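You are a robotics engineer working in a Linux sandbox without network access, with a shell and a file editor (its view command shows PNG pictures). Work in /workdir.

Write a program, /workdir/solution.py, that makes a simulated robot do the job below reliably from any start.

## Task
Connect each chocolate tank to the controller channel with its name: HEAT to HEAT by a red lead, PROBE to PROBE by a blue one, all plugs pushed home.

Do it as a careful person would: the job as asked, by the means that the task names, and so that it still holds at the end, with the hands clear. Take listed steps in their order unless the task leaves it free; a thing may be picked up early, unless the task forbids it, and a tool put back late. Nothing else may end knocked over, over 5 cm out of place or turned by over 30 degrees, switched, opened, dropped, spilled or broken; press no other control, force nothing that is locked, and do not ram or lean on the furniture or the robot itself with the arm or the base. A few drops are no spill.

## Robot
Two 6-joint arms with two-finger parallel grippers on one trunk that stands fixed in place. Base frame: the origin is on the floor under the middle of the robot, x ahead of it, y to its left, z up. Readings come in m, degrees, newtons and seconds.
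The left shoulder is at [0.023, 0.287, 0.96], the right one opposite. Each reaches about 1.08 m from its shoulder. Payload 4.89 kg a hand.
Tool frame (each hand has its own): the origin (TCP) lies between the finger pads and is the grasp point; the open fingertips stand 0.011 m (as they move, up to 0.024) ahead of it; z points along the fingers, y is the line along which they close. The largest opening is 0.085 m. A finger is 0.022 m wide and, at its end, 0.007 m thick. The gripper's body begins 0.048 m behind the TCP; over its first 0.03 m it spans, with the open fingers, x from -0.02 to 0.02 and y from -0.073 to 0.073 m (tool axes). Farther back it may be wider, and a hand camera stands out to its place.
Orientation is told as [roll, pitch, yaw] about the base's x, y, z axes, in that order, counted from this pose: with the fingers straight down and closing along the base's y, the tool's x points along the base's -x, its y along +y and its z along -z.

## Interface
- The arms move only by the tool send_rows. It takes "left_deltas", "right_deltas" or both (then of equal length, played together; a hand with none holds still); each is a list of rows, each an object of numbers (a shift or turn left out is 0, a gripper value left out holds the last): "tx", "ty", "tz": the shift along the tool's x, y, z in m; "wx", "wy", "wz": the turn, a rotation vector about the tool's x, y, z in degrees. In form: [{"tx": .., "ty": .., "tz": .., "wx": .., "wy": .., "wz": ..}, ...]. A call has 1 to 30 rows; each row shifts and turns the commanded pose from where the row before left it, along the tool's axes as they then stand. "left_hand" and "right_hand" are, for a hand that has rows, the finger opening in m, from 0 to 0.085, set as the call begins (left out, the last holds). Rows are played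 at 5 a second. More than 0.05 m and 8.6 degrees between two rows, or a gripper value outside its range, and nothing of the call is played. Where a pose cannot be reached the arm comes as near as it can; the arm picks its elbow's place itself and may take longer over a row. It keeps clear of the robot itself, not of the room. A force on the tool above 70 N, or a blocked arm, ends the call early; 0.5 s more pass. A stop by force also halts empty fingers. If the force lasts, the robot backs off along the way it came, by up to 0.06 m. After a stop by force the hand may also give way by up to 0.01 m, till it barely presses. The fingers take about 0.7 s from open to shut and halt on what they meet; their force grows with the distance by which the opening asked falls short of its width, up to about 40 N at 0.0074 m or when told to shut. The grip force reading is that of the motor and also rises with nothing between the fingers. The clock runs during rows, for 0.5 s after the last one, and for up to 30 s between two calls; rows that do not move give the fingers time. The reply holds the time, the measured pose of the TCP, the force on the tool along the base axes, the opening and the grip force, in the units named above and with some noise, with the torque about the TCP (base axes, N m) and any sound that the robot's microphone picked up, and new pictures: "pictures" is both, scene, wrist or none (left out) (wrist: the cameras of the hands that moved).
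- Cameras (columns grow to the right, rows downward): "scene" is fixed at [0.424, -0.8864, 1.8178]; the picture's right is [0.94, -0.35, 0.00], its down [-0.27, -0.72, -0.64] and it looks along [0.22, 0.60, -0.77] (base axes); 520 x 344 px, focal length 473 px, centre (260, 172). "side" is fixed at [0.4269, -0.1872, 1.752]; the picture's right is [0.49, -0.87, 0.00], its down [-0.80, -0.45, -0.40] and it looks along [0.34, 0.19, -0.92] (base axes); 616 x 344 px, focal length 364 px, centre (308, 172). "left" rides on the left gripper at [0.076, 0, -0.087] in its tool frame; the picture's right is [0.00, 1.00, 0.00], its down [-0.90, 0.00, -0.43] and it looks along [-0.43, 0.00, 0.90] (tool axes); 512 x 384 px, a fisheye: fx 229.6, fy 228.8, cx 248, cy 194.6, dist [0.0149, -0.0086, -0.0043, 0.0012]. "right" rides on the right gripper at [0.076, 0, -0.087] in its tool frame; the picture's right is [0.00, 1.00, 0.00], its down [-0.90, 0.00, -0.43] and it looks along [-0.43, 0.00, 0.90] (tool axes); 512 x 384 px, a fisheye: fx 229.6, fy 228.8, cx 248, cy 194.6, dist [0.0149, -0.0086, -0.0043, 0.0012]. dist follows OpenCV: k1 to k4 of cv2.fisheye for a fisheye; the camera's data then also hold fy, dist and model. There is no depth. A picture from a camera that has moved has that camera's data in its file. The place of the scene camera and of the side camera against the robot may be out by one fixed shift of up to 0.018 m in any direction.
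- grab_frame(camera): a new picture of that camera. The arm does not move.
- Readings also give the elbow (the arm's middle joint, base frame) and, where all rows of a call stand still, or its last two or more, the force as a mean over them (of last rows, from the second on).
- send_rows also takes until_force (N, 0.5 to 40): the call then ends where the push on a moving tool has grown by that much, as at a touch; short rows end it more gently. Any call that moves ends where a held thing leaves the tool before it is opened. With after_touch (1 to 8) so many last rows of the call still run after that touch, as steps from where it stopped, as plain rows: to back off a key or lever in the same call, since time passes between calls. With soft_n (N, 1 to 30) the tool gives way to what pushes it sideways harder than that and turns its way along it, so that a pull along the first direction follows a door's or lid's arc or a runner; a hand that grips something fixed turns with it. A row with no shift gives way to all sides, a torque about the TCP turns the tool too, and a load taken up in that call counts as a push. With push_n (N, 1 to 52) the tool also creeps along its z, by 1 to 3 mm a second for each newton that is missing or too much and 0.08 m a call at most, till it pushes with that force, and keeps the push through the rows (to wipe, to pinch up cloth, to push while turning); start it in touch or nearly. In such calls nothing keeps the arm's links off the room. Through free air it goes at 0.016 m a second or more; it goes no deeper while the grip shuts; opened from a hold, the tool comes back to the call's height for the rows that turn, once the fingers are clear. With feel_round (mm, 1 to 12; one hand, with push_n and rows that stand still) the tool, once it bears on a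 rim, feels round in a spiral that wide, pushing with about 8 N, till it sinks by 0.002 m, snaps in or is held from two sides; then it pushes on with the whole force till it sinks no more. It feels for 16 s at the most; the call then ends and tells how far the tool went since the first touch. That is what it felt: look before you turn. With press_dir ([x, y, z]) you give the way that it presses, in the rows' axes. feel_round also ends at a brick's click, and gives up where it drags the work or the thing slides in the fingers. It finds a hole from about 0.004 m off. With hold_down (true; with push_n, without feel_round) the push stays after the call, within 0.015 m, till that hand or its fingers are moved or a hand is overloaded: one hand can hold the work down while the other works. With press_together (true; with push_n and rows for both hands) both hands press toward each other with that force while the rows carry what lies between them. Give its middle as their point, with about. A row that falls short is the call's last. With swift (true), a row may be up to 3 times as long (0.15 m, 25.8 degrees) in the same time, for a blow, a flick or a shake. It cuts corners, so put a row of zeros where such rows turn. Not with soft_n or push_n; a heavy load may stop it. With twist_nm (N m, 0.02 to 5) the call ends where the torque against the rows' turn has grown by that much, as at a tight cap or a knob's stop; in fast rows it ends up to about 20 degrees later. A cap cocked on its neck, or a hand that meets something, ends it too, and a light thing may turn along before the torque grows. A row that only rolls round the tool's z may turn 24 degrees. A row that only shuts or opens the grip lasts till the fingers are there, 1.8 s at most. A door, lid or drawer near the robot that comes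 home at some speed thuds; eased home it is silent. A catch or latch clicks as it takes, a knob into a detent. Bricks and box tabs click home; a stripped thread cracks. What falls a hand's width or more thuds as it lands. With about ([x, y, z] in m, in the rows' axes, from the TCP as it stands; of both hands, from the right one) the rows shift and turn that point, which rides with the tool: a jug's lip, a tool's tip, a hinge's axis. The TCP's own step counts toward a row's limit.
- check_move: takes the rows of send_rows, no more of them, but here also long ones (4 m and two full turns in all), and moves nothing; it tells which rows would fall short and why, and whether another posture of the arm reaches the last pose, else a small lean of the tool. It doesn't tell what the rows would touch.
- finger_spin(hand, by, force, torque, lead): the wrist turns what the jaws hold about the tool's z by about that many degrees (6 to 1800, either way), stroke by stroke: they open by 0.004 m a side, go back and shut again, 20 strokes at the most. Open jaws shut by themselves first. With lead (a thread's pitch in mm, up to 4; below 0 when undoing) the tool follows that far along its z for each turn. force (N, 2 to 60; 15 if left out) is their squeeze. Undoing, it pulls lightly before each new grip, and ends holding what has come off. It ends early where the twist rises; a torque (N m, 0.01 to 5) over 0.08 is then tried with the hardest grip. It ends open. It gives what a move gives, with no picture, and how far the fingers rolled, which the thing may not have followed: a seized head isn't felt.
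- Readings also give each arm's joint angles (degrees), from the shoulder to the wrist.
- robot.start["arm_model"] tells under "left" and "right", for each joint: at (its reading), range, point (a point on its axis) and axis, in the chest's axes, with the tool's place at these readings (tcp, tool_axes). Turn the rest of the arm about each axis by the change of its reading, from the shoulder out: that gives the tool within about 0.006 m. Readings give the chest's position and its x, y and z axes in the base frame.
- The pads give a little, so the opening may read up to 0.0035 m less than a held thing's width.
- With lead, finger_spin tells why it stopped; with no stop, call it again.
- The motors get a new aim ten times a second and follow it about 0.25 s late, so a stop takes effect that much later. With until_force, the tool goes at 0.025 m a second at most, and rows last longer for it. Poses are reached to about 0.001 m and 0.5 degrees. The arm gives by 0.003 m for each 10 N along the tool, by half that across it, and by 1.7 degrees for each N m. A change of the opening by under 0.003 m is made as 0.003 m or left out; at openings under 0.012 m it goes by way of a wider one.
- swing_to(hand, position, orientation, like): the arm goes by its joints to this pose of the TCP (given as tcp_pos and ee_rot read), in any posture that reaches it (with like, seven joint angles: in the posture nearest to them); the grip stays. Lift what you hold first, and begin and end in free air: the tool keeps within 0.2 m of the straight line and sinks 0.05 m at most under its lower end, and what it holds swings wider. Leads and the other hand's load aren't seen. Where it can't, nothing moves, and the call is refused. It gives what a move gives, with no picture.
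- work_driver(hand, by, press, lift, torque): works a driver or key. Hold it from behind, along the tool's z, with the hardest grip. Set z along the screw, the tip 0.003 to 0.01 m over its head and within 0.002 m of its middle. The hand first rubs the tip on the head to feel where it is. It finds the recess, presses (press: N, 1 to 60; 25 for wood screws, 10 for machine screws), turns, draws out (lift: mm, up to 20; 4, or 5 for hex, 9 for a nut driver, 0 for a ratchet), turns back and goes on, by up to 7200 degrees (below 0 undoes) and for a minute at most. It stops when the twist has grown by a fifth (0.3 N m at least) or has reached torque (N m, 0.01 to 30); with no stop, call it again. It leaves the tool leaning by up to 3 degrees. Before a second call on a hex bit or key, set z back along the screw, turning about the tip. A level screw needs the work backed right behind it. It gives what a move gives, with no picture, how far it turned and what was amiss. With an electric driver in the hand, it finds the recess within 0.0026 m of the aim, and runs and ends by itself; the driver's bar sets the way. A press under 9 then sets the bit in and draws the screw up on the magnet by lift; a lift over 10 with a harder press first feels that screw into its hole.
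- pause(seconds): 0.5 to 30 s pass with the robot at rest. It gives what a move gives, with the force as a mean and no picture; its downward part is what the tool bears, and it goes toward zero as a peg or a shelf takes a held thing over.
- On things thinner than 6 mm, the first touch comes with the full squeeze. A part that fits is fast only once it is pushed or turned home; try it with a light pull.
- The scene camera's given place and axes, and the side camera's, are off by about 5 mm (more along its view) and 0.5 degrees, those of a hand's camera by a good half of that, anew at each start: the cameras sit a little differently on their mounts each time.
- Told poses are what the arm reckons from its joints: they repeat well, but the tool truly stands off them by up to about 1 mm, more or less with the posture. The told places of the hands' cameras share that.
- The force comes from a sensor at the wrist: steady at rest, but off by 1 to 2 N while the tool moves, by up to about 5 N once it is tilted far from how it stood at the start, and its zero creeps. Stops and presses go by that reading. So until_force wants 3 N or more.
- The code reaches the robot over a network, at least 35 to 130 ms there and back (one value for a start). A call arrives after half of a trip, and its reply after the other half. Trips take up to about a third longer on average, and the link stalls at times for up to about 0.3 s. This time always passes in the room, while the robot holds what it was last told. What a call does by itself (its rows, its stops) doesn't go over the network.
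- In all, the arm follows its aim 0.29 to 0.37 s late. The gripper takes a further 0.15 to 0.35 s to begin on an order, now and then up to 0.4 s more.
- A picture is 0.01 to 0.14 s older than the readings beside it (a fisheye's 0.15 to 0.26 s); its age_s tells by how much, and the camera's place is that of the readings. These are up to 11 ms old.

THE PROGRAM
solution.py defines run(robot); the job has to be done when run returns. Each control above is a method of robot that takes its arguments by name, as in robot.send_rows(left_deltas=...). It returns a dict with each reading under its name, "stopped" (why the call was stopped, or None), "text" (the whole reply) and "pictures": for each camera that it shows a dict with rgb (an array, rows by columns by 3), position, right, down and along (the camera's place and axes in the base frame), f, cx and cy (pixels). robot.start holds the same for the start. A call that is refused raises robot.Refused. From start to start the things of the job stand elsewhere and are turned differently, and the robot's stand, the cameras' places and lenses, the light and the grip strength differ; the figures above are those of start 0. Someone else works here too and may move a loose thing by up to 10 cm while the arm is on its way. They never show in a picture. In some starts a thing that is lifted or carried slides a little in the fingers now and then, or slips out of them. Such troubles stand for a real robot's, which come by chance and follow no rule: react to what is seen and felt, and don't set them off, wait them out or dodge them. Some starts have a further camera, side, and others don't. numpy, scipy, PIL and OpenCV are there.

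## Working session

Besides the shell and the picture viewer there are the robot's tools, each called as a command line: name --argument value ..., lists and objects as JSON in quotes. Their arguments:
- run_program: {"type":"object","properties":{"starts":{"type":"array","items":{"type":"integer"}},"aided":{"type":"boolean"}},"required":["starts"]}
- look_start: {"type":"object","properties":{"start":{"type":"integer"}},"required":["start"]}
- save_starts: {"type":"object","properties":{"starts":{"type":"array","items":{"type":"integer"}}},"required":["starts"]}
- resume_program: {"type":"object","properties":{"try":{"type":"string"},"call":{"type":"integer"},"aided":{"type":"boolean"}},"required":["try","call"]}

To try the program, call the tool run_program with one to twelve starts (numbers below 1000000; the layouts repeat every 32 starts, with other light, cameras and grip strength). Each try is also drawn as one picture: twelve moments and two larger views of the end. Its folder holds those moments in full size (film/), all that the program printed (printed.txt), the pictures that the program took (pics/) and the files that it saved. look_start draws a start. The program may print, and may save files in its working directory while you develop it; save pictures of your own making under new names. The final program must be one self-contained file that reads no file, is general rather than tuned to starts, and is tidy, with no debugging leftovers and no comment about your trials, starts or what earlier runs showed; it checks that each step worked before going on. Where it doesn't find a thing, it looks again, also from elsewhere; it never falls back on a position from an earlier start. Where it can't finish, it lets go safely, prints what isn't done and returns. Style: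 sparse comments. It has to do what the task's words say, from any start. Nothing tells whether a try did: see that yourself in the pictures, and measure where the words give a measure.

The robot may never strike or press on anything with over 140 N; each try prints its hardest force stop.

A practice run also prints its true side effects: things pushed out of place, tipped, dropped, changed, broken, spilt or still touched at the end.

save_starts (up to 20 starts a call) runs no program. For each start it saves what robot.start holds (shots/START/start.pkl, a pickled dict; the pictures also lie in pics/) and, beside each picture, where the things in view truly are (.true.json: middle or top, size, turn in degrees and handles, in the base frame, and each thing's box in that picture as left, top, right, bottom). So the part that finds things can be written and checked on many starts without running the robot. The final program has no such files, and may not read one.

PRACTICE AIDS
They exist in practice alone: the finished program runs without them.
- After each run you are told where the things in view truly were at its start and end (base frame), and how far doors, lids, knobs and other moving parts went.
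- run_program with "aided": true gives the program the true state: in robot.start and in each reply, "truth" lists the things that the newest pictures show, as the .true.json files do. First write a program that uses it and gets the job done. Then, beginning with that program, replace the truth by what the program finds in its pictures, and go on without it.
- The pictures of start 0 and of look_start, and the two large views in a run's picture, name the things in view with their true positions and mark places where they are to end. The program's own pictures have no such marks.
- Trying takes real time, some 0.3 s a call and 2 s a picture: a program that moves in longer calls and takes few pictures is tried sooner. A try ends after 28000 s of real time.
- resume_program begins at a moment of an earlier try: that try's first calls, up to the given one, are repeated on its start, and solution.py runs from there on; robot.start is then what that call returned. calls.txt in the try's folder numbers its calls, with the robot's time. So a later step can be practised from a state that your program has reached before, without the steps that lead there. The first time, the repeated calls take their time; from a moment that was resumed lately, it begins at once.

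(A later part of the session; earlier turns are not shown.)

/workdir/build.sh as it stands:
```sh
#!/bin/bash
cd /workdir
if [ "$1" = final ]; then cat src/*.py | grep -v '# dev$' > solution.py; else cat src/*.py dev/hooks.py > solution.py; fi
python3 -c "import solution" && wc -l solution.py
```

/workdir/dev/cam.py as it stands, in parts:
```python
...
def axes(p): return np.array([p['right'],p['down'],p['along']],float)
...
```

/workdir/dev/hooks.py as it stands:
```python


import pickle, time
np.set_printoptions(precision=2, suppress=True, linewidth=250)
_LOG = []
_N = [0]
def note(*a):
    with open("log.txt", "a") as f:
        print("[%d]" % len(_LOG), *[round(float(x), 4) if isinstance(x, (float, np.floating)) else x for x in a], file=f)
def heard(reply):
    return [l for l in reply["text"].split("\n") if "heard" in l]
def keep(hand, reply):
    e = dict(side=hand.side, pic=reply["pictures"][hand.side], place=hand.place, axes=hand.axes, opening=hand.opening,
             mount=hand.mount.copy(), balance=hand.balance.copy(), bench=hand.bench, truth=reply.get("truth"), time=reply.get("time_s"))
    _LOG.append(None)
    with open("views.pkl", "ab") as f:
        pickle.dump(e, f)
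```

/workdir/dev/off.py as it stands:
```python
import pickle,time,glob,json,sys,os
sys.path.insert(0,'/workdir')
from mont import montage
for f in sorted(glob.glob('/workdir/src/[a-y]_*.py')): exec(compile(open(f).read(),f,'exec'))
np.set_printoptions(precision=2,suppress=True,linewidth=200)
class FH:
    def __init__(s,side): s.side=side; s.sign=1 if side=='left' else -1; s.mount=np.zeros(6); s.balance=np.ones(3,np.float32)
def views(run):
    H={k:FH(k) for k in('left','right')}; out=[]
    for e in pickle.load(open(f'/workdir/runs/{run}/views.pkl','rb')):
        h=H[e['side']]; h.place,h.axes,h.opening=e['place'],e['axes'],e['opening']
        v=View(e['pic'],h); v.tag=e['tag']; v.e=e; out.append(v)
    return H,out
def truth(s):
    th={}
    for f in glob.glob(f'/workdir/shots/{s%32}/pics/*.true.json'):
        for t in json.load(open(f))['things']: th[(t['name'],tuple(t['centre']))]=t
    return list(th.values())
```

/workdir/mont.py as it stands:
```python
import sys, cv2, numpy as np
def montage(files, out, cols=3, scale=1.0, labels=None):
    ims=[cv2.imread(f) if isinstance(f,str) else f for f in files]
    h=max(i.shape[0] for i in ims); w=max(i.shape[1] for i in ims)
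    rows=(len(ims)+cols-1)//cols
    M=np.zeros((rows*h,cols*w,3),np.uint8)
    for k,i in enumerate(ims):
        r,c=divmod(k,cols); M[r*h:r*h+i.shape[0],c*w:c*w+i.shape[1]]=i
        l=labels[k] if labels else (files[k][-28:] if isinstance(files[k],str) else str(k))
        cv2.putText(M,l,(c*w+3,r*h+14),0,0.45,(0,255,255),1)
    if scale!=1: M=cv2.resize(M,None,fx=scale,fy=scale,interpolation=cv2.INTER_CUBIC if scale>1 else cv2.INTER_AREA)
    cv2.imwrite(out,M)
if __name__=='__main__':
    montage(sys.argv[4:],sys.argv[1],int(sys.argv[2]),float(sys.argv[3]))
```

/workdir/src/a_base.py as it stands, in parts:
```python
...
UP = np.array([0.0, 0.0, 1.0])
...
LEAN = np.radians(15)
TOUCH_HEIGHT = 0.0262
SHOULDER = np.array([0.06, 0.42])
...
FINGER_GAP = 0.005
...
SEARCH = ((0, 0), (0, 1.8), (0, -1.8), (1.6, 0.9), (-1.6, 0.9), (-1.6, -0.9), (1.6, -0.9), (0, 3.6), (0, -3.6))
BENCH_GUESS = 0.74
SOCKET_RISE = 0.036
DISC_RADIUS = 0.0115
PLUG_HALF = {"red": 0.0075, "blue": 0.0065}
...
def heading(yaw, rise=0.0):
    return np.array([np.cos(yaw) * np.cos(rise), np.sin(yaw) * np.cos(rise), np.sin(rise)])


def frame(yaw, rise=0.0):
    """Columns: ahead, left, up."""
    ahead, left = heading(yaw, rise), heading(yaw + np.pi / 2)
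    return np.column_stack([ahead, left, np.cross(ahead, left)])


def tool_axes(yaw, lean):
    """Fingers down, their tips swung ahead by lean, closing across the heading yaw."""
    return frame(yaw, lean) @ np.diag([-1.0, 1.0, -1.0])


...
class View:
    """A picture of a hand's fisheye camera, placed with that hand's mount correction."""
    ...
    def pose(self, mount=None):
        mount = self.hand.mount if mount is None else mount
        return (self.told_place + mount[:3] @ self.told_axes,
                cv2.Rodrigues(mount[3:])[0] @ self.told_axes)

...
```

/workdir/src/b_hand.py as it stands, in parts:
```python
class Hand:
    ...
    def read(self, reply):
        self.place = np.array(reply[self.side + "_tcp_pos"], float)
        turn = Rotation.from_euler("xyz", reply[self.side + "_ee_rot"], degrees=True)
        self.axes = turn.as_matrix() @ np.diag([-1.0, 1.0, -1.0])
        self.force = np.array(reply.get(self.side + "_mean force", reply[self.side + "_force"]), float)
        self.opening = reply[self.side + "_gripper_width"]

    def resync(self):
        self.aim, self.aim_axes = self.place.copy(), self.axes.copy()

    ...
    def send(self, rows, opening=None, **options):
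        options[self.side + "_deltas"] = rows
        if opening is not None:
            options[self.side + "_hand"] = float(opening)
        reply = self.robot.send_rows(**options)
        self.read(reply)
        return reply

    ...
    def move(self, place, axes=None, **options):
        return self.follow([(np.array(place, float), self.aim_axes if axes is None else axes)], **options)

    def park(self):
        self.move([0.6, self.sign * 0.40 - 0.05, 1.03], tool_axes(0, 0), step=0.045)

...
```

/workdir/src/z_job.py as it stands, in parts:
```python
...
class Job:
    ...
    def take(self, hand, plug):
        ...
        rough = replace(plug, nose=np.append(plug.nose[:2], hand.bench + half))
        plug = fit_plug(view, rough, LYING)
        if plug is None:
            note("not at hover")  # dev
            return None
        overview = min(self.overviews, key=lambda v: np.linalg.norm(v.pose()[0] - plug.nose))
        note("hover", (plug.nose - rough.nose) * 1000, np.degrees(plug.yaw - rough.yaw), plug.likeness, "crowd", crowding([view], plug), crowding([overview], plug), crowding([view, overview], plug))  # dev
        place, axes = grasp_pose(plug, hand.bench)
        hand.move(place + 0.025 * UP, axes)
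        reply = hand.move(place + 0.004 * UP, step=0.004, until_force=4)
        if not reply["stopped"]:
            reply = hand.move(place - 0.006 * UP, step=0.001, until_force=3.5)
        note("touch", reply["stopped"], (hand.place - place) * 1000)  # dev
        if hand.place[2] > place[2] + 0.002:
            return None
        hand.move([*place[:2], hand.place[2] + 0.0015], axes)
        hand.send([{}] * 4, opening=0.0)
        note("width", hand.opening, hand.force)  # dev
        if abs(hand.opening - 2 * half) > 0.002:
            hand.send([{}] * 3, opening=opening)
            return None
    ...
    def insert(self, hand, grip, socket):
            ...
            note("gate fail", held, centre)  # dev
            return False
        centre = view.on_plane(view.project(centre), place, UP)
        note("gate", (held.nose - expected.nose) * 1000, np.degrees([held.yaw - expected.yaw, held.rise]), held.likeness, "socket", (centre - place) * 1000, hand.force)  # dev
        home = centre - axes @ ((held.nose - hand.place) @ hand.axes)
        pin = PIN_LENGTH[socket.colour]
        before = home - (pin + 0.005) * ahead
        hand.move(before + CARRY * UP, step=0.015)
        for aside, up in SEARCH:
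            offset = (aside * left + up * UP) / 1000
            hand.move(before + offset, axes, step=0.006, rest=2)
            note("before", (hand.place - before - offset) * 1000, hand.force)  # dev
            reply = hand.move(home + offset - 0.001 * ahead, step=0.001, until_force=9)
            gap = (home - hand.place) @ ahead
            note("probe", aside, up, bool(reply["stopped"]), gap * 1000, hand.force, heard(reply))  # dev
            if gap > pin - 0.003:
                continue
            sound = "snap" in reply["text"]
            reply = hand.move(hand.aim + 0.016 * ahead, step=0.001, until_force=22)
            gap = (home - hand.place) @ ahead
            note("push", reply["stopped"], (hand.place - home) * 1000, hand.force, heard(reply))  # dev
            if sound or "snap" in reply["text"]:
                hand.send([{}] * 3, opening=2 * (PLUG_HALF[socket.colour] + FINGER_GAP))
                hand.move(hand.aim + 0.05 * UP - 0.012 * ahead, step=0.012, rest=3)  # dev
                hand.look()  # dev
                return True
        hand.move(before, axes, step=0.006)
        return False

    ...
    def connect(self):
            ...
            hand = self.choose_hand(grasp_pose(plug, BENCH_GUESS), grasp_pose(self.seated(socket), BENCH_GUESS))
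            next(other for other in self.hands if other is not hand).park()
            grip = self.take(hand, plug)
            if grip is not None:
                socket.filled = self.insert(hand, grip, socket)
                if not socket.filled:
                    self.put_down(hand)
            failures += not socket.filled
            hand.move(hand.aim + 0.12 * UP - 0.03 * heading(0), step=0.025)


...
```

View /workdir/runs/008_start0/film.png

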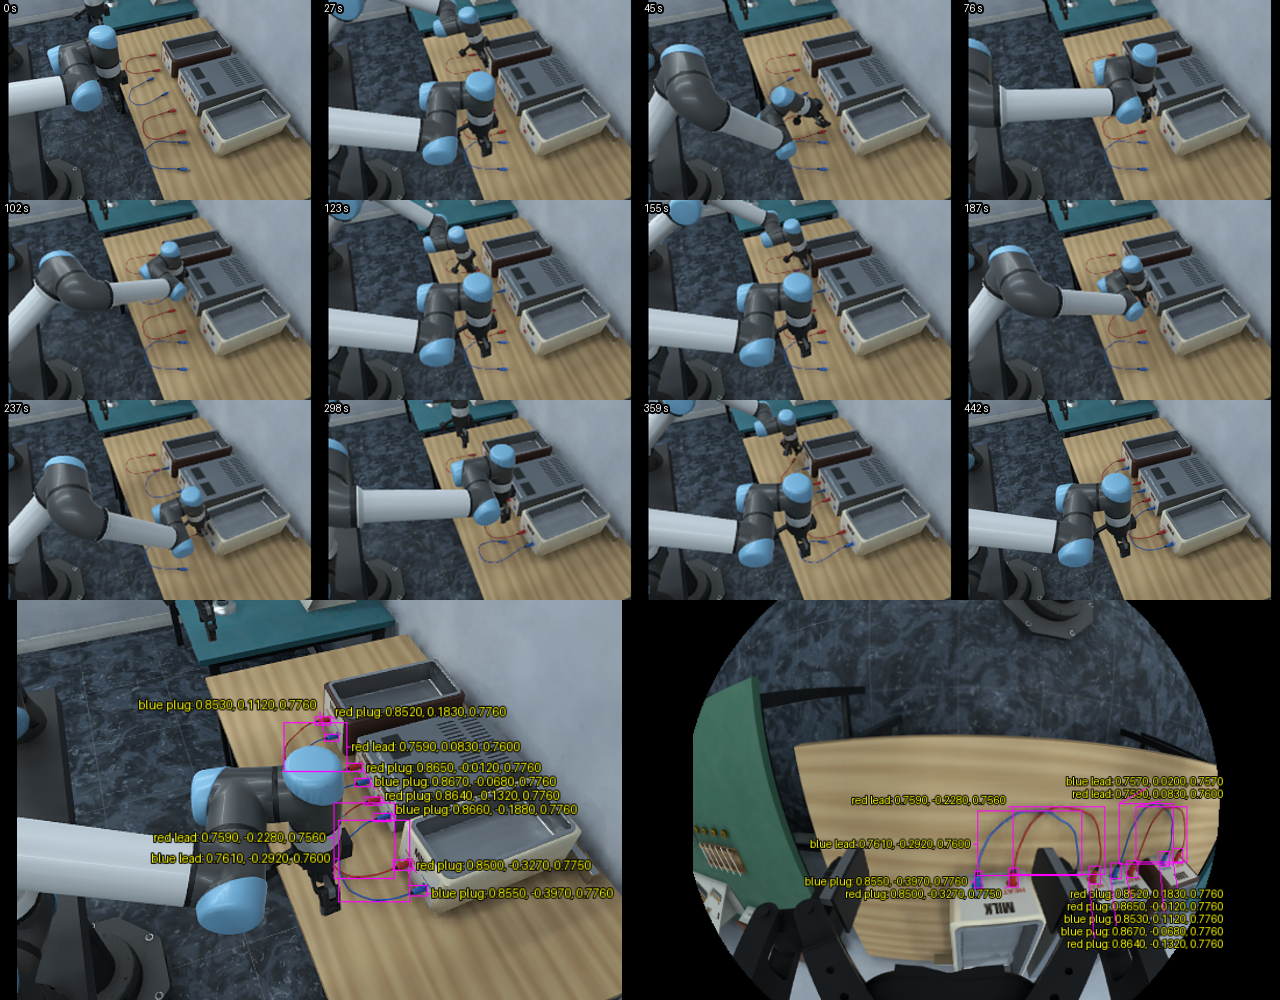

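```bash
cd /workdir && sed -n '1,12p;45,85p' runs/008_start0/calls.txt | cut -c1-170; ls -l --time-style=full-iso runs/008_start0/pics/*.png | awk '{print $7,$9}' | sed -n '1,40p' | cut -c1-8,19- | tr '\n' ' ' | sed 's#runs/008_start0/pics/##g'; nproc; free -g
```

```text
1 2.5 s send_rows
2 4.3 s send_rows
3 8.2 s send_rows
4 8.3 s grab_frame
5 10.9 s send_rows
6 14.0 s send_rows
7 14.0 s grab_frame
8 16.7 s send_rows
9 19.9 s send_rows
10 19.9 s grab_frame
11 22.0 s send_rows
12 22.1 s grab_frame
45 75.7 s send_rows
46 79.3 s send_rows
47 79.4 s grab_frame
48 80.4 s send_rows
49 82.2 s send_rows
50 84.3 s send_rows
51 85.2 s send_rows
52 87.2 s send_rows
53 87.3 s grab_frame
54 90.4 s send_rows
55 90.5 s grab_frame
56 91.9 s send_rows
57 93.9 s send_rows
58 98.3 s send_rows
59 102.0 s send_rows
60 103.7 s send_rows
61 105.9 s send_rows
62 105.9 s grab_frame
63 107.6 s send_rows
64 110.0 s send_rows
65 110.1 s grab_frame
66 115.3 s send_rows
67 115.3 s grab_frame
68 120.4 s send_rows
69 123.0 s send_rows
70 123.1 s grab_frame
71 124.1 s send_rows
72 126.0 s send_rows
73 128.8 s send_rows
74 129.6 s send_rows
75 131.5 s send_rows
76 131.5 s grab_frame
77 135.4 s send_rows
78 135.5 s grab_frame
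79 136.8 s send_rows
80 138.9 s send_rows
81 141.8 s send_rows
82 143.2 s send_rows
83 145.8 s send_rows
84 147.3 s send_rows
85 151.7 s send_rows
00:00:00 000_left.png 00:00:00 000_right.png 00:00:00 000_scene.png 00:00:00 000_side.png 00:00:00 005_left.png 00:00:00 009_right.png 00:00:00 013_left.png 00:00:00 015_left.png 00:00:00 017_left.png 00:00:00 020_left.png 00:00:00 022_left.png 00:00:00 024_left.png 00:00:00 027_left.png 00:00:00 032_right.png 00:00:00 035_right.png 00:00:00 037_right.png 00:00:00 039_right.png 00:00:00 042_right.png 00:00:00 044_right.png 00:00:00 047_right.png 00:00:00 052_left.png 00:00:00 054_right.png 00:00:00 058_right.png 00:00:00 065_right.png 00:00:00 068_right.png 00:00:00 077_right.png 00:00:00 081_left.png 00:00:00 084_right.png 00:00:00 088_left.png 00:00:00 095_left.png 00:00:00 097_left.png 00:00:00 111_left.png 00:00:00 114_left.png 00:00:00 117_right.png 00:00:00 121_right.png 00:00:00 127_right.png 00:00:00 130_right.png 00:00:00 138_right.png 00:00:00 141_left.png 00:00:00 144_right.png 2
               total        used        free      shared  buff/cache   available
Mem:               3           0           3           0           0           3
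Swap:              0           0           0
```

```bash
cd /workdir && python3 - <<'EOF'
s=open('src/z_job.py').read()
a=s.index("        for aside, up in SEARCH:"); b=s.index("        hand.move(before, axes, step=0.006)\n        return False")
s=s[:a]+'''        for aside, up in SEARCH:
            offset = (aside * left + up * UP) / 1000
            hand.settle(before + offset, axes, step=0.008)
            note("before", (hand.place - before - offset) * 1000, hand.force)  # dev
            reply = hand.move(home + offset + 0.012 * ahead, step=0.0015, until_force=22)
            gap = (home - hand.place) @ ahead
            note("push", aside, up, bool(reply["stopped"]), (hand.place - home) @ frame(socket.yaw) * 1000, hand.force, heard(reply))  # dev
            if "snap" in reply["text"] or gap < 0.002:
                hand.send([{}] * 3, opening=2 * (PLUG_HALF[socket.colour] + FINGER_GAP))
                return True
'''+s[b:]
s=s.replace('hand.move(hand.aim + 0.12 * UP - 0.03 * heading(0), step=0.025)','hand.move(hand.aim + 0.1 * UP - 0.025 * heading(0), step=0.025)')
s=s.replace('''note("touch", reply["stopped"],''','''note("touch", bool(reply["stopped"]),''')
s=s.replace('''        hand.move(place + 0.025 * UP, axes)
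        reply = hand.move(place + 0.004 * UP, step=0.004, until_force=4)
''','''        hand.move(place + 0.02 * UP, axes)
        reply = hand.move(place + 0.003 * UP, step=0.004, until_force=4)
''')
open('src/z_job.py','w').write(s)
s=open('src/b_hand.py').read()
s=s.replace('''    def park(self):
        self.move(''','''    def settle(self, place, axes, **options):
        """A move through free air that is corrected by the measured pose."""
        for _ in range(3):
            reply = self.move(place, axes, rest=2, **options)
            tilt = np.linalg.norm(Rotation.from_matrix(self.axes.T @ axes).as_rotvec())
            if reply["stopped"] or (np.linalg.norm(self.place - place) < 0.0011 and tilt < 0.015):
                break
            note("resettle", (self.place - place) * 1000, np.degrees(tilt))  # dev
            self.resync()
        return reply

    def park(self):
        self.move(''')
s=s.replace('''        self.move([0.6, self.sign * 0.40 - 0.05, 1.03], tool_axes(0, 0), step=0.045)''','''        self.move([0.64, self.sign * 0.40 - 0.05, 1.03], tool_axes(0, 0), step=0.045)''')
open('src/b_hand.py','w').write(s)
s=open('src/a_base.py').read()
s=s.replace("SOCKET_RISE = 0.036","SOCKET_RISE = 0.0355").replace("TOUCH_HEIGHT = 0.0262","TOUCH_HEIGHT = 0.0255")
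open('src/a_base.py','w').write(s)
s=open('dev/hooks.py').read()
s=s.replace('print("[%d]" % len(_LOG),','print("[%d %d]" % (len(_LOG), time.time() - _T0),').replace("_N = [0]","_T0 = time.time()")
open('dev/hooks.py','w').write(s)
EOF
./build.sh
```

```text
764 solution.py
```

run_program --starts '[1,2,3,4,8,13,17,20]' --aided true

```text
start 1: the program ran to its end; ended at 448 s after 241 calls; force stops 0; side effects: none; picture: runs/009_start1/film.png
truly, at the start (base frame, m): red lead middle [0.641, 0.257, 0.743]; red plug middle [0.766, 0.26, 0.747], turned -120.0 degrees; red plug middle [0.701, 0.147, 0.747], turned -120.0 degrees; blue lead middle [0.686, 0.064, 0.743]; blue plug middle [0.786, 0.142, 0.746], turned -83.0 degrees; blue plug middle [0.802, 0.013, 0.746], turned -83.0 degrees; red lead middle [0.679, -0.066, 0.743]; red plug middle [0.804, -0.056, 0.747], turned -117.0 degrees; red plug middle [0.745, -0.172, 0.747], turned -117.0 degrees; blue lead middle [0.67, -0.289, 0.743]; blue plug middle [0.796, -0.276, 0.746], turned -115.0 degrees; blue plug middle [0.741, -0.394, 0.746], turned -115.0 degrees
truly, at the end (base frame, m): red lead middle [0.744, 0.139, 0.758]; red plug middle [0.847, 0.24, 0.776], turned -85.0 degrees; red plug middle [0.839, 0.04, 0.776], turned -90.0 degrees; blue lead middle [0.746, 0.077, 0.758]; blue plug middle [0.856, 0.171, 0.776], turned -85.0 degrees; blue plug middle [0.841, -0.017, 0.776], turned -90.0 degrees; red lead middle [0.764, -0.166, 0.783]; red plug middle [0.827, -0.084, 0.747], turned -125.0 degrees; red plug middle [0.838, -0.283, 0.776], turned -93.0 degrees; blue lead middle [0.744, -0.248, 0.757]; blue plug middle [0.842, -0.137, 0.776], turned -89.0 degrees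; blue plug middle [0.841, -0.354, 0.776], turned -91.0 degrees
filled [1, 1, 1, 1, 1, 1, 1, 1]

start 2: the program ran to its end; ended at 300 s after 151 calls; force stops 0; side effects: none; picture: runs/009_start2/film.png
truly, at the start (base frame, m): red lead middle [0.638, 0.199, 0.743]; red plug middle [0.733, 0.281, 0.747], turned -80.0 degrees; red plug middle [0.754, 0.153, 0.747], turned -80.0 degrees; blue lead middle [0.676, 0.019, 0.743]; blue plug middle [0.79, 0.075, 0.746], turned -95.0 degrees; blue plug middle [0.78, -0.055, 0.746], turned -95.0 degrees; red lead middle [0.68, -0.178, 0.743]; red plug middle [0.783, -0.106, 0.747], turned -86.0 degrees; red plug middle [0.791, -0.236, 0.747], turned -86.0 degrees; blue lead middle [0.587, -0.234, 0.74]; blue plug middle [0.693, -0.165, 0.747], turned -87.0 degrees; blue plug middle [0.699, -0.295, 0.746], turned -87.0 degrees
truly, at the end (base frame, m): red lead middle [0.638, 0.199, 0.743]; red plug middle [0.733, 0.281, 0.747], turned -80.0 degrees; red plug middle [0.754, 0.153, 0.747], turned -80.0 degrees; blue lead middle [0.756, 0.079, 0.758]; blue plug middle [0.865, 0.177, 0.776], turned -87.0 degrees; blue plug middle [0.848, -0.02, 0.776], turned -86.0 degrees; red lead middle [0.68, -0.178, 0.743]; red plug middle [0.783, -0.106, 0.747], turned -86.0 degrees; red plug middle [0.791, -0.236, 0.747], turned -86.0 degrees; blue lead middle [0.757, -0.254, 0.759]; blue plug middle [0.856, -0.14, 0.776], turned -86.0 degrees; blue plug middle [0.852, -0.362, 0.776], turned -85.0 degrees
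filled [0, 1, 0, 1, 0, 1, 0, 1]

start 3: the program ran to its end; ended at 398 s after 207 calls; force stops 0; side effects: none; picture: runs/009_start3/film.png
truly, at the start (base frame, m): red lead middle [0.679, 0.295, 0.743]; red plug middle [0.8, 0.329, 0.747], turned -105.0 degrees; red plug middle [0.766, 0.204, 0.747], turned -105.0 degrees; blue lead middle [0.706, 0.003, 0.743]; blue plug middle [0.788, 0.1, 0.746], turned -74.0 degrees; blue plug middle [0.833, -0.036, 0.746], turned -75.0 degrees; red lead middle [0.66, 0.032, 0.745]; red plug middle [0.788, 0.034, 0.747], turned -116.0 degrees; red plug middle [0.722, -0.072, 0.748], turned -118.0 degrees; blue lead middle [0.694, -0.203, 0.743]; blue plug middle [0.816, -0.168, 0.746], turned -105.0 degrees; blue plug middle [0.783, -0.294, 0.746], turned -105.0 degrees
truly, at the end (base frame, m): red lead middle [0.756, 0.119, 0.759]; red plug middle [0.852, 0.214, 0.776], turned -84.0 degrees; red plug middle [0.864, 0.038, 0.776], turned -90.0 degrees; blue lead middle [0.759, 0.059, 0.758]; blue plug middle [0.861, 0.145, 0.776], turned -84.0 degrees; blue plug middle [0.866, -0.018, 0.776], turned -90.0 degrees; red lead middle [0.756, -0.158, 0.758]; red plug middle [0.864, -0.082, 0.776], turned -90.0 degrees; red plug middle [0.854, -0.244, 0.776], turned -93.0 degrees; blue lead middle [0.756, -0.221, 0.758]; blue plug middle [0.867, -0.138, 0.776], turned -90.0 degrees; blue plug middle [0.852, -0.314, 0.776], turned -93.0 degrees
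filled [1, 1, 1, 1, 1, 1, 1, 1]

start 4: the program ran to its end; ended at 436 s after 226 calls; force stops 0; side effects: none; picture: runs/009_start4/film.png
truly, at the start (base frame, m): red lead middle [0.639, 0.209, 0.744]; red plug middle [0.703, 0.32, 0.747], turned -61.0 degrees; red plug middle [0.758, 0.206, 0.748], turned -57.0 degrees; blue lead middle [0.684, 0.085, 0.745]; blue plug middle [0.786, 0.153, 0.746], turned -89.0 degrees; blue plug middle [0.799, 0.027, 0.746], turned -86.0 degrees; red lead middle [0.673, -0.071, 0.743]; red plug middle [0.781, -0.007, 0.747], turned -91.0 degrees; red plug middle [0.779, -0.137, 0.747], turned -91.0 degrees; blue lead middle [0.637, -0.303, 0.743]; blue plug middle [0.75, -0.245, 0.746], turned -93.0 degrees; blue plug middle [0.742, -0.374, 0.746], turned -93.0 degrees
truly, at the end (base frame, m): red lead middle [0.755, 0.197, 0.757]; red plug middle [0.862, 0.301, 0.776], turned -93.0 degrees; red plug middle [0.835, 0.082, 0.776], turned -90.0 degrees; blue lead middle [0.75, 0.135, 0.759]; blue plug middle [0.861, 0.231, 0.776], turned -93.0 degrees; blue plug middle [0.838, 0.026, 0.776], turned -90.0 degrees; red lead middle [0.748, -0.144, 0.757]; red plug middle [0.836, -0.038, 0.776], turned -89.0 degrees; red plug middle [0.855, -0.237, 0.776], turned -85.0 degrees; blue lead middle [0.753, -0.207, 0.759]; blue plug middle [0.839, -0.094, 0.776], turned -90.0 degrees; blue plug middle [0.863, -0.306, 0.776], turned -85.0 degrees
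filled [1, 1, 1, 1, 1, 1, 1, 1]

start 8: the program ran to its end; ended at 380 s after 207 calls; force stops 0; side effects: none; picture: runs/009_start8/film.png
truly, at the start (base frame, m): red lead middle [0.616, 0.241, 0.743]; red plug middle [0.715, 0.318, 0.747], turned -83.0 degrees; red plug middle [0.731, 0.189, 0.748], turned -83.0 degrees; blue lead middle [0.704, 0.14, 0.743]; blue plug middle [0.812, 0.206, 0.746], turned -89.0 degrees; blue plug middle [0.814, 0.076, 0.746], turned -89.0 degrees; red lead middle [0.694, -0.093, 0.743]; red plug middle [0.796, -0.02, 0.747], turned -86.0 degrees; red plug middle [0.806, -0.15, 0.747], turned -86.0 degrees; blue lead middle [0.696, -0.3, 0.743]; blue plug middle [0.822, -0.283, 0.746], turned -113.0 degrees; blue plug middle [0.772, -0.403, 0.746], turned -113.0 degrees
truly, at the end (base frame, m): red lead middle [0.755, 0.195, 0.758]; red plug middle [0.86, 0.291, 0.776], turned -89.0 degrees; red plug middle [0.849, 0.097, 0.776], turned -87.0 degrees; blue lead middle [0.755, 0.131, 0.757]; blue plug middle [0.863, 0.221, 0.776], turned -89.0 degrees; blue plug middle [0.853, 0.041, 0.776], turned -88.0 degrees; red lead middle [0.762, -0.129, 0.757]; red plug middle [0.854, -0.023, 0.776], turned -88.0 degrees; red plug middle [0.864, -0.23, 0.776], turned -90.0 degrees; blue lead middle [0.764, -0.191, 0.76]; blue plug middle [0.858, -0.079, 0.776], turned -87.0 degrees; blue plug middle [0.867, -0.3, 0.776], turned -90.0 degrees
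filled [1, 1, 1, 1, 1, 1, 1, 1]

start 13: the program ran to its end; ended at 414 s after 208 calls; force stops 0; side effects: none; picture: runs/009_start13/film.png
truly, at the start (base frame, m): red lead middle [0.675, 0.351, 0.743]; red plug middle [0.792, 0.396, 0.747], turned -100.0 degrees; red plug middle [0.769, 0.268, 0.747], turned -100.0 degrees; blue lead middle [0.698, -0.019, 0.743]; blue plug middle [0.765, 0.09, 0.746], turned -62.0 degrees; blue plug middle [0.825, -0.026, 0.746], turned -62.0 degrees; red lead middle [0.706, -0.024, 0.744]; red plug middle [0.806, 0.048, 0.747], turned -89.0 degrees; red plug middle [0.82, -0.085, 0.747], turned -85.0 degrees; blue lead middle [0.631, -0.246, 0.743]; blue plug middle [0.745, -0.188, 0.746], turned -94.0 degrees; blue plug middle [0.736, -0.318, 0.746], turned -94.0 degrees
truly, at the end (base frame, m): red lead middle [0.749, 0.219, 0.758]; red plug middle [0.843, 0.322, 0.776], turned -81.0 degrees; red plug middle [0.855, 0.133, 0.776], turned -89.0 degrees; blue lead middle [0.77, 0.127, 0.759]; blue plug middle [0.856, 0.253, 0.776], turned -81.0 degrees; blue plug middle [0.858, 0.077, 0.776], turned -89.0 degrees; red lead middle [0.764, -0.059, 0.76]; red plug middle [0.856, 0.014, 0.776], turned -90.0 degrees; red plug middle [0.852, -0.182, 0.776], turned -91.0 degrees; blue lead middle [0.757, -0.145, 0.758]; blue plug middle [0.86, -0.043, 0.776], turned -89.0 degrees; blue plug middle [0.853, -0.252, 0.776], turned -91.0 degrees
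filled [1, 1, 1, 1, 1, 1, 1, 1]

start 17: the program ran to its end; ended at 430 s after 226 calls; force stops 0; side effects: none; picture: runs/009_start17/film.png
truly, at the start (base frame, m): red lead middle [0.622, 0.274, 0.743]; red plug middle [0.725, 0.344, 0.747], turned -87.0 degrees; red plug middle [0.732, 0.215, 0.747], turned -87.0 degrees; blue lead middle [0.691, 0.142, 0.743]; blue plug middle [0.804, 0.215, 0.746], turned -94.0 degrees; blue plug middle [0.795, 0.086, 0.746], turned -94.0 degrees; red lead middle [0.654, -0.062, 0.743]; red plug middle [0.778, -0.043, 0.747], turned -112.0 degrees; red plug middle [0.729, -0.163, 0.747], turned -112.0 degrees; blue lead middle [0.696, -0.288, 0.743]; blue plug middle [0.803, -0.22, 0.746], turned -88.0 degrees; blue plug middle [0.808, -0.35, 0.746], turned -88.0 degrees
truly, at the end (base frame, m): red lead middle [0.744, 0.183, 0.757]; red plug middle [0.848, 0.288, 0.776], turned -82.0 degrees; red plug middle [0.837, 0.087, 0.776], turned -87.0 degrees; blue lead middle [0.751, 0.109, 0.758]; blue plug middle [0.86, 0.218, 0.776], turned -82.0 degrees; blue plug middle [0.842, 0.031, 0.776], turned -87.0 degrees; red lead middle [0.721, -0.178, 0.778]; red plug middle [0.768, -0.096, 0.748], turned -48.0 degrees; red plug middle [0.849, -0.21, 0.774], turned -88.0 degrees; blue lead middle [0.751, -0.188, 0.757]; blue plug middle [0.849, -0.089, 0.776], turned -87.0 degrees; blue plug middle [0.858, -0.279, 0.776], turned -89.0 degrees
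filled [1, 1, 1, 1, 1, 1, 1, 1]

start 20: the program ran to its end; ended at 396 s after 211 calls; force stops 0; side effects: none; picture: runs/009_start20/film.png
truly, at the start (base frame, m): red lead middle [0.771, 0.365, 0.743]; red plug middle [0.897, 0.356, 0.747], turned -125.0 degrees; red plug middle [0.821, 0.25, 0.747], turned -125.0 degrees; blue lead middle [0.669, -0.084, 0.743]; blue plug middle [0.749, 0.003, 0.746], turned -81.0 degrees; blue plug middle [0.8, -0.121, 0.746], turned -76.0 degrees; red lead middle [0.681, -0.088, 0.744]; red plug middle [0.809, -0.065, 0.747], turned -111.0 degrees; red plug middle [0.752, -0.187, 0.747], turned -110.0 degrees; blue lead middle [0.731, -0.45, 0.743]; blue plug middle [0.811, -0.351, 0.746], turned -70.0 degrees; blue plug middle [0.856, -0.473, 0.746], turned -70.0 degrees
truly, at the end (base frame, m): red lead middle [0.754, 0.15, 0.757]; red plug middle [0.864, 0.25, 0.776], turned -90.0 degrees; red plug middle [0.837, 0.044, 0.776], turned -87.0 degrees; blue lead middle [0.762, 0.064, 0.758]; blue plug middle [0.867, 0.18, 0.776], turned -90.0 degrees; blue plug middle [0.842, -0.012, 0.776], turned -87.0 degrees; red lead middle [0.76, -0.122, 0.761]; red plug middle [0.843, -0.075, 0.776], turned -88.0 degrees; red plug middle [0.854, -0.237, 0.775], turned -94.0 degrees; blue lead middle [0.746, -0.219, 0.758]; blue plug middle [0.848, -0.132, 0.776], turned -87.0 degrees; blue plug middle [0.852, -0.308, 0.776], turned -94.0 degrees
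filled [1, 1, 1, 1, 1, 1, 1, 1]
```

```bash
cd /workdir && for s in 1 17; do echo == $s; grep -v -e '^ \[' -e ways -e before -e resettle runs/009_start$s/log.txt | cut -c1-190 | sed -n '4,200p' | grep -v -e hover.*crowd\ 0\ 0\ 0 ; done | grep -v -e width -e ' grip ' | head -120; echo == 2; grep plugs runs/009_start2/log.txt | cut -c1-250 | head -7
```

```text
== 1
[18 108] plugs [('r', 714, 139, -31), ('r', 759, -178, -27), ('b', 753, -399, -25), ('r', 779, 251, -31), ('b', 808, -281, -25), ('b', 799, 142, 7), ('b', 815, 13, 7), ('r', 817, -62, -27)] 
[18 108] ORDER 4 red [ 0.82 -0.06  0.75] -27.4654 [0, 0, 0, 0, 0, 0, 0, 0]
[19 121] touch True [ 0.47  0.34 -1.85]
[21 134] gate [-0.15  0.4  -0.14] [-1.26 -1.43] 0.7914 socket [0.44 0.15 0.  ] [-0.68  0.69  0.06]
[21 147] push 0 0 True [-1.21  0.12 -0.06] [-2.3  0.4  2.4] ['heard: snap']
[23 167] plugs [('r', 715, 138, -31), ('r', 759, -177, -13), ('b', 753, -399, -25), ('r', 779, 251, -30), ('b', 808, -281, -25), ('b', 799, 142, 7), ('b', 815, 13, 7)] 7
[23 167] ORDER 6 red [ 0.76 -0.18  0.75] -13.4029 [0, 0, 0, 0, 0, 0, 0]
[24 178] touch True [ 1.13 -0.73 -1.85]
[26 192] gate [ 0.33  0.42 -0.15] [-0.72 -1.46] 0.7611 socket [ 0.11 -0.02  0.  ] [-0.68  0.81  0.32]
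[26 207] push 0 0 True [-0.74  0.24 -0.51] [-3.2 -0.2  1.3] ['heard: snap']
[28 227] plugs [('r', 715, 139, -30), ('b', 753, -398, -25), ('r', 779, 251, -31), ('b', 799, 142, 7), ('b', 815, 13, 6)] 2
[28 228] ORDER 2 red [0.71 0.14 0.75] -30.4151 [0, 0]
[29 234] hover [-0.19  0.33 -0.51] 0.2843 0.892 crowd 72 0 0
[29 240] touch True [-1.34 -0.77 -1.6 ]
[31 257] gate [-0.56 -0.86 -0.12] [-0.92 -1.68] 0.7948 socket [ 0.01 -0.06  0.  ] [1.54 0.49 0.33]
[31 273] push 0 0 True [-1.2  -0.54  0.07] [-1.4 -0.8  0. ] ['heard: snap']
[33 296] plugs [('b', 752, -398, -25), ('r', 781, 259, 41), ('b', 799, 142, 7), ('b', 815, 14, 7)] 1
[33 296] ORDER 0 red [0.78 0.26 0.75] 40.799 [0]
[34 307] touch True [ 0.33  1.24 -2.4 ]
[36 321] gate [ 0.63 -0.25 -0.11] [ 0.45 -1.94] 0.8068 socket [0.03 0.05 0.  ] [1.26 0.48 0.04]
[36 334] push 0 0 True [-1.48 -0.11 -0.25] [-1.1 -1.2  0.2] ['heard: snap']
[38 349] plugs [('b', 753, -398, -25), ('b', 799, 142, 7), ('b', 814, 14, 7)] 0
[40 366] plugs [('b', 753, -399, -25), ('b', 799, 143, 7), ('b', 815, 14, 7)] 0
[42 381] plugs [('b', 798, 142, 7), ('b', 807, -280, -24), ('b', 752, -399, -25), ('b', 814, 13, 7)] 4
[42 381] ORDER 3 blue [0.81 0.01 0.75] 7.1238 [0, 0, 1, 0]
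[43 389] hover [ 0.37  1.77 -0.84] -0.0937 0.8728 crowd 0 2 0
[43 396] touch True [-1.01  0.53 -1.65]
[45 407] gate [ 0.47  0.26 -0.11] [ 0.53 -0.61] 0.8276 socket [-0.72  1.51  0.  ] [-0.25  0.91  0.65]
[45 422] push 0 0 True [ 0.01  0.83 -0.35] [-4.8  0.4  2.9] ['heard: snap']
[47 441] plugs [('b', 799, 142, 7), ('b', 807, -281, -25), ('b', 752, -398, -25)] 3
[47 441] ORDER 1 blue [0.8  0.14 0.75] 7.2689 [0, 1, 0]
[48 453] touch True [ 0.29  0.69 -2.5 ]
[50 471] gate [ 0.24 -0.01 -0.1 ] [ 0.31 -0.92] 0.8575 socket [-0.52  0.08  0.  ] [1.12 0.49 0.16]
[50 490] push 0 0 True [ 0.03  0.04 -0.53] [-0.5  0.3 -0.8] ['heard: snap']
[52 509] plugs [('b', 807, -281, -25), ('b', 752, -398, -26)] 2
[52 509] ORDER 7 blue [ 0.75 -0.4   0.75] -25.5502 [1, 0]
[53 521] touch True [ 0.16 -0.09 -1.75]
[55 537] gate [ 0.85  0.15 -0.1 ] [ 0.55 -0.48] 0.8235 socket [-0.1   0.32  0.  ] [-0.92  1.02  0.99]
[55 556] push 0 0 True [ 0.49  0.22 -0.29] [-5.7  2.   0.3] ['heard: snap']
[57 576] plugs [('b', 806, -280, -26)] 1
[57 576] ORDER 5 blue [ 0.81 -0.28  0.75] -25.5635 [1]
[58 584] hover [ 1.95 -0.71 -0.7 ] -0.6918 0.8865 crowd 122 75 73
[58 595] touch True [ 0.31 -0.25 -1.85]
[60 632] gate fail Plug(colour='blue', nose=array([ 0.83, -0.09,  0.8 ]), yaw=np.float64(0.02709443627785514), rise=np.float64(0.0025256699743497826)) None
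[62 685] plugs [] 0
[64 700] plugs [] 0
[66 716] plugs [('b', 750, -85, 46)] 1
[66 716] ORDER 5 blue [ 0.75 -0.08  0.75] 45.8314 [1]
[67 725] hover [ 1.42 -0.61 -0.8 ] -2.874 0.7164 crowd 99 211 83
[67 738] touch True [ 0.02 -0.06 -1.75]
[69 762] gate [ 0.11 -0.31 -0.11] [-0.42  0.74] 0.7252 socket [ 0.25 -0.05  0.  ] [-1.32  0.84  0.76]
[69 791] push 0 0 True [-0.13 -0.02 -0.76] [-3.6  1.   0.3] ['heard: snap']
== 17
[18 109] plugs [('r', 748, 215, 3), ('r', 742, -168, -23), ('r', 740, 345, 3), ('b', 815, -219, 2), ('b', 816, 215, -3), ('b', 819, -349, 2), ('b', 807, 85, -4), ('r', 791, -48, -22)] 8
[18 109] ORDER 4 red [ 0.79 -0.05  0.75] -22.3973 [0, 1, 0, 0, 0, 0, 0, 0]
[19 122] touch True [-0.01  0.68 -1.85]
[21 135] gate [-0.73  0.2  -0.14] [ 0.01 -1.57] 0.8376 socket [0.44 0.07 0.  ] [-0.24  0.11 -0.59]
[21 149] push 0 0 True [-1.41  0.54 -0.25] [-1.3 -0.4 -0.5] ['heard: snap']
[23 169] plugs [('r', 742, -168, -20), ('r', 748, 215, 3), ('r', 740, 345, 3), ('b', 815, -220, 2), ('b', 816, 215, -3), ('b', 820, -349, 2), ('b', 807, 85, -4)] 7
[23 169] ORDER 6 red [ 0.74 -0.17  0.75] -20.2779 [0, 1, 0, 0, 0, 0, 0]
[24 180] touch True [ 0.92 -0.69 -1.55]
[26 194] gate [ 0.73 -0.01 -0.13] [-0.1  -1.81] 0.842 socket [ 0.17 -0.06  0.  ] [ 0.88  0.03 -1.01]
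[26 208] push 0 0 True [-0.82  0.31 -0.52] [-1.8 -0.3 -0.4] ['heard: snap']
[28 228] plugs [('r', 748, 215, 3), ('r', 740, 345, 3), ('b', 815, -219, 2), ('b', 816, 215, -3), ('b', 819, -349, 2), ('b', 807, 85, -4)] 6
[28 228] ORDER 3 blue [0.81 0.08 0.75] -3.8406 [0, 1, 0, 0, 1, 0]
[29 240] touch True [-0.44 -0.56 -2.47]
[31 253] gate [ 0.79 -0.38 -0.12] [-0.13 -0.73] 0.8323 socket [-0.09 -0.12  0.  ] [ 0.91 -0.76  0.51]
[31 267] push 0 0 True [-0.06 -0.07 -0.49] [-1.1 -1.   0. ] ['heard: snap']
[33 286] plugs [('r', 748, 215, 3), ('r', 740, 344, 3), ('b', 815, -219, 2), ('b', 816, 218, 14), ('b', 819, -349, 2)] 5
[33 286] ORDER 1 blue [0.82 0.22 0.75] 13.9486 [0, 0, 0, 1, 0]
[34 298] touch True [ 1.08  0.66 -1.97]
[36 312] gate [ 0.64 -0.34 -0.12] [ 0.75 -1.11] 0.8311 socket [-0.1   0.15  0.  ] [ 0.86 -1.23  0.59]
[36 326] push 0 0 True [ 0.12  0.05 -0.44] [ 0.  -1.   0.3] ['heard: snap']
[38 342] plugs [('r', 748, 215, 3), ('r', 740, 345, 3), ('b', 815, -219, 2), ('b', 819, -349, 2)] 4
[38 342] ORDER 2 red [0.75 0.22 0.75] 3.4148 [0, 0, 1, 0]
[39 353] touch True [ 0.61 -0.31 -2.07]
[41 371] gate [ 0.1  -0.04 -0.11] [-1.43 -1.55] 0.7824 socket [0.02 0.15 0.  ] [ 0.61 -1.11  0.43]
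[41 386] push 0 0 True [-0.54 -0.51 -0.12] [-0.9 -0.8 -0.6] ['heard: snap']
[43 403] plugs [('r', 735, 345, 64), ('b', 815, -219, 2), ('b', 819, -349, 2)] 3
[43 403] ORDER 0 red [0.74 0.34 0.75] 64.1469 [0, 1, 0]
[44 415] touch True [-0.37  0.46 -2.17]
[46 430] gate [ 0.41 -0.72 -0.09] [-1.35 -1.3 ] 0.7705 socket [0.04 0.43 0.  ] [ 0.75 -0.8   0.58]
[46 447] push 0 0 True [-0.31 -1.1  -0.46] [ 0.2 -1.  -0.9] ['heard: snap']
[48 467] plugs [('b', 815, -219, 2), ('b', 819, -349, 2)] 2
[48 467] ORDER 7 blue [ 0.82 -0.35  0.75] 1.8339 [1, 0]
[49 479] touch True [-0.05 -1.48 -1.55]
[51 494] gate [ 0.59 -0.37 -0.07] [-0.63 -1.22] 0.8495 socket [ 0.09 -0.01  0.  ] [ 0.24 -0.38 -0.06]
[51 516] push 0 0 True [-0.14 -0.66 -0.7 ] [-0.6 -1.4 -0.3] ['heard: snap']
[53 534] plugs [('b', 815, -222, -26)] 1
[53 534] ORDER 5 blue [ 0.81 -0.22  0.75] -26.0416 [1]
[54 541] hover [ 0.36 -0.06 -0.82] 0.0967 0.7276 crowd 29 75 8
[54 553] touch True [ 0.44  0.04 -1.45]
[56 587] gate fail Plug(colour='blue', nose=array([ 0.83, -0.05,  0.8 ]), yaw=np.float64(0.06347942307526097), rise=np.float64(-0.011326160357040885)) None
[58 658] plugs [('r', 711, -99, 48), ('b', 755, -40, 43)] 1
[58 658] ORDER 5 blue [ 0.76 -0.04  0.75] 43.4551 [0]
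[59 673] touch True [ 0.63  1.39 -1.85]
[61 690] gate [ 0.32  0.08 -0.06] [-0.63 -0.93] 0.8381 socket [ 0.   -0.05  0.  ] [ 0.49 -0.67 -0.49]
[61 716] push 0 0 True [-0.1  -0.3  -0.39] [-1.4 -0.2  0.1] ['heard: snap']
== 2
[18 115] plugs [('b', 711, -294, 2), ('r', 769, 154, 10), ('b', 706, -164, 2), ('r', 748, 282, 9), ('r', 806, -234, 4), ('b', 802, 73, -5), ('r', 798, -105, 3), ('b', 792, -56, -4)] 8
[23 178] plugs [('b', 711, -294, 3), ('r', 769, 154, 10), ('b', 706, -164, 2), ('r', 748, 282, 9), ('r', 806, -235, 4), ('r', 797, -105, 3), ('b', 791, -59, -44)] 7
[28 238] plugs [('b', 711, -294, 2), ('b', 706, -164, 2), ('r', 748, 283, 10), ('r', 806, -234, 4), ('r', 797, -105, 3)] 2
[33 299] plugs [('b', 712, -301, -37), ('r', 748, 283, 10), ('r', 806, -235, 3), ('r', 798, -105, 3)] 1
[38 361] plugs [('r', 748, 283, 9), ('r', 806, -235, 3), ('r', 798, -105, 3)] 0
[40 375] plugs [('r', 748, 282, 10), ('r', 806, -234, 4), ('r', 798, -105, 3)] 0
[42 389] plugs [('r', 748, 282, 9), ('r', 806, -234, 4), ('r', 797, -105, 3)] 0
```

```bash
cd /workdir && cat > dev/lv.py <<'EOF'
exec(open('/workdir/dev/off.py').read())
def note(*a): pass
def load(run):
    out=[]
    with open(f'/workdir/runs/{run}/views.pkl','rb') as f:
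        while True:
            try: e=pickle.load(f)
            except EOFError: break
            h=FH(e['side']); h.mount,h.balance,h.bench,h.place,h.axes,h.opening=e['mount'],e['balance'],e['bench'],e['place'],e['axes'],e['opening']
            v=View(e['pic'],h); v.e=e; out.append(v)
    return out
def bgr(v): return np.ascontiguousarray(v.rgb[...,::-1].astype(np.uint8))
if __name__=='__main__' and len(sys.argv)>2 and sys.argv[0].endswith('lv.py'):
    ims=[];lab=[]
    for a in sys.argv[2:]:
        run,ids=a.split(':'); V=load(run)
        for i in ids.split(','):
            ims.append(bgr(V[int(i)-1])); lab.append(f'{run} {i}')
    montage(ims,'/workdir/tmp/a.png',int(sys.argv[1]),1,lab)
EOF
python3 dev/lv.py 4 009_start1:28,57,58,59,60,62,67 009_start2:27 009_start17:53,54,55,56
```

```text
(no output)
```

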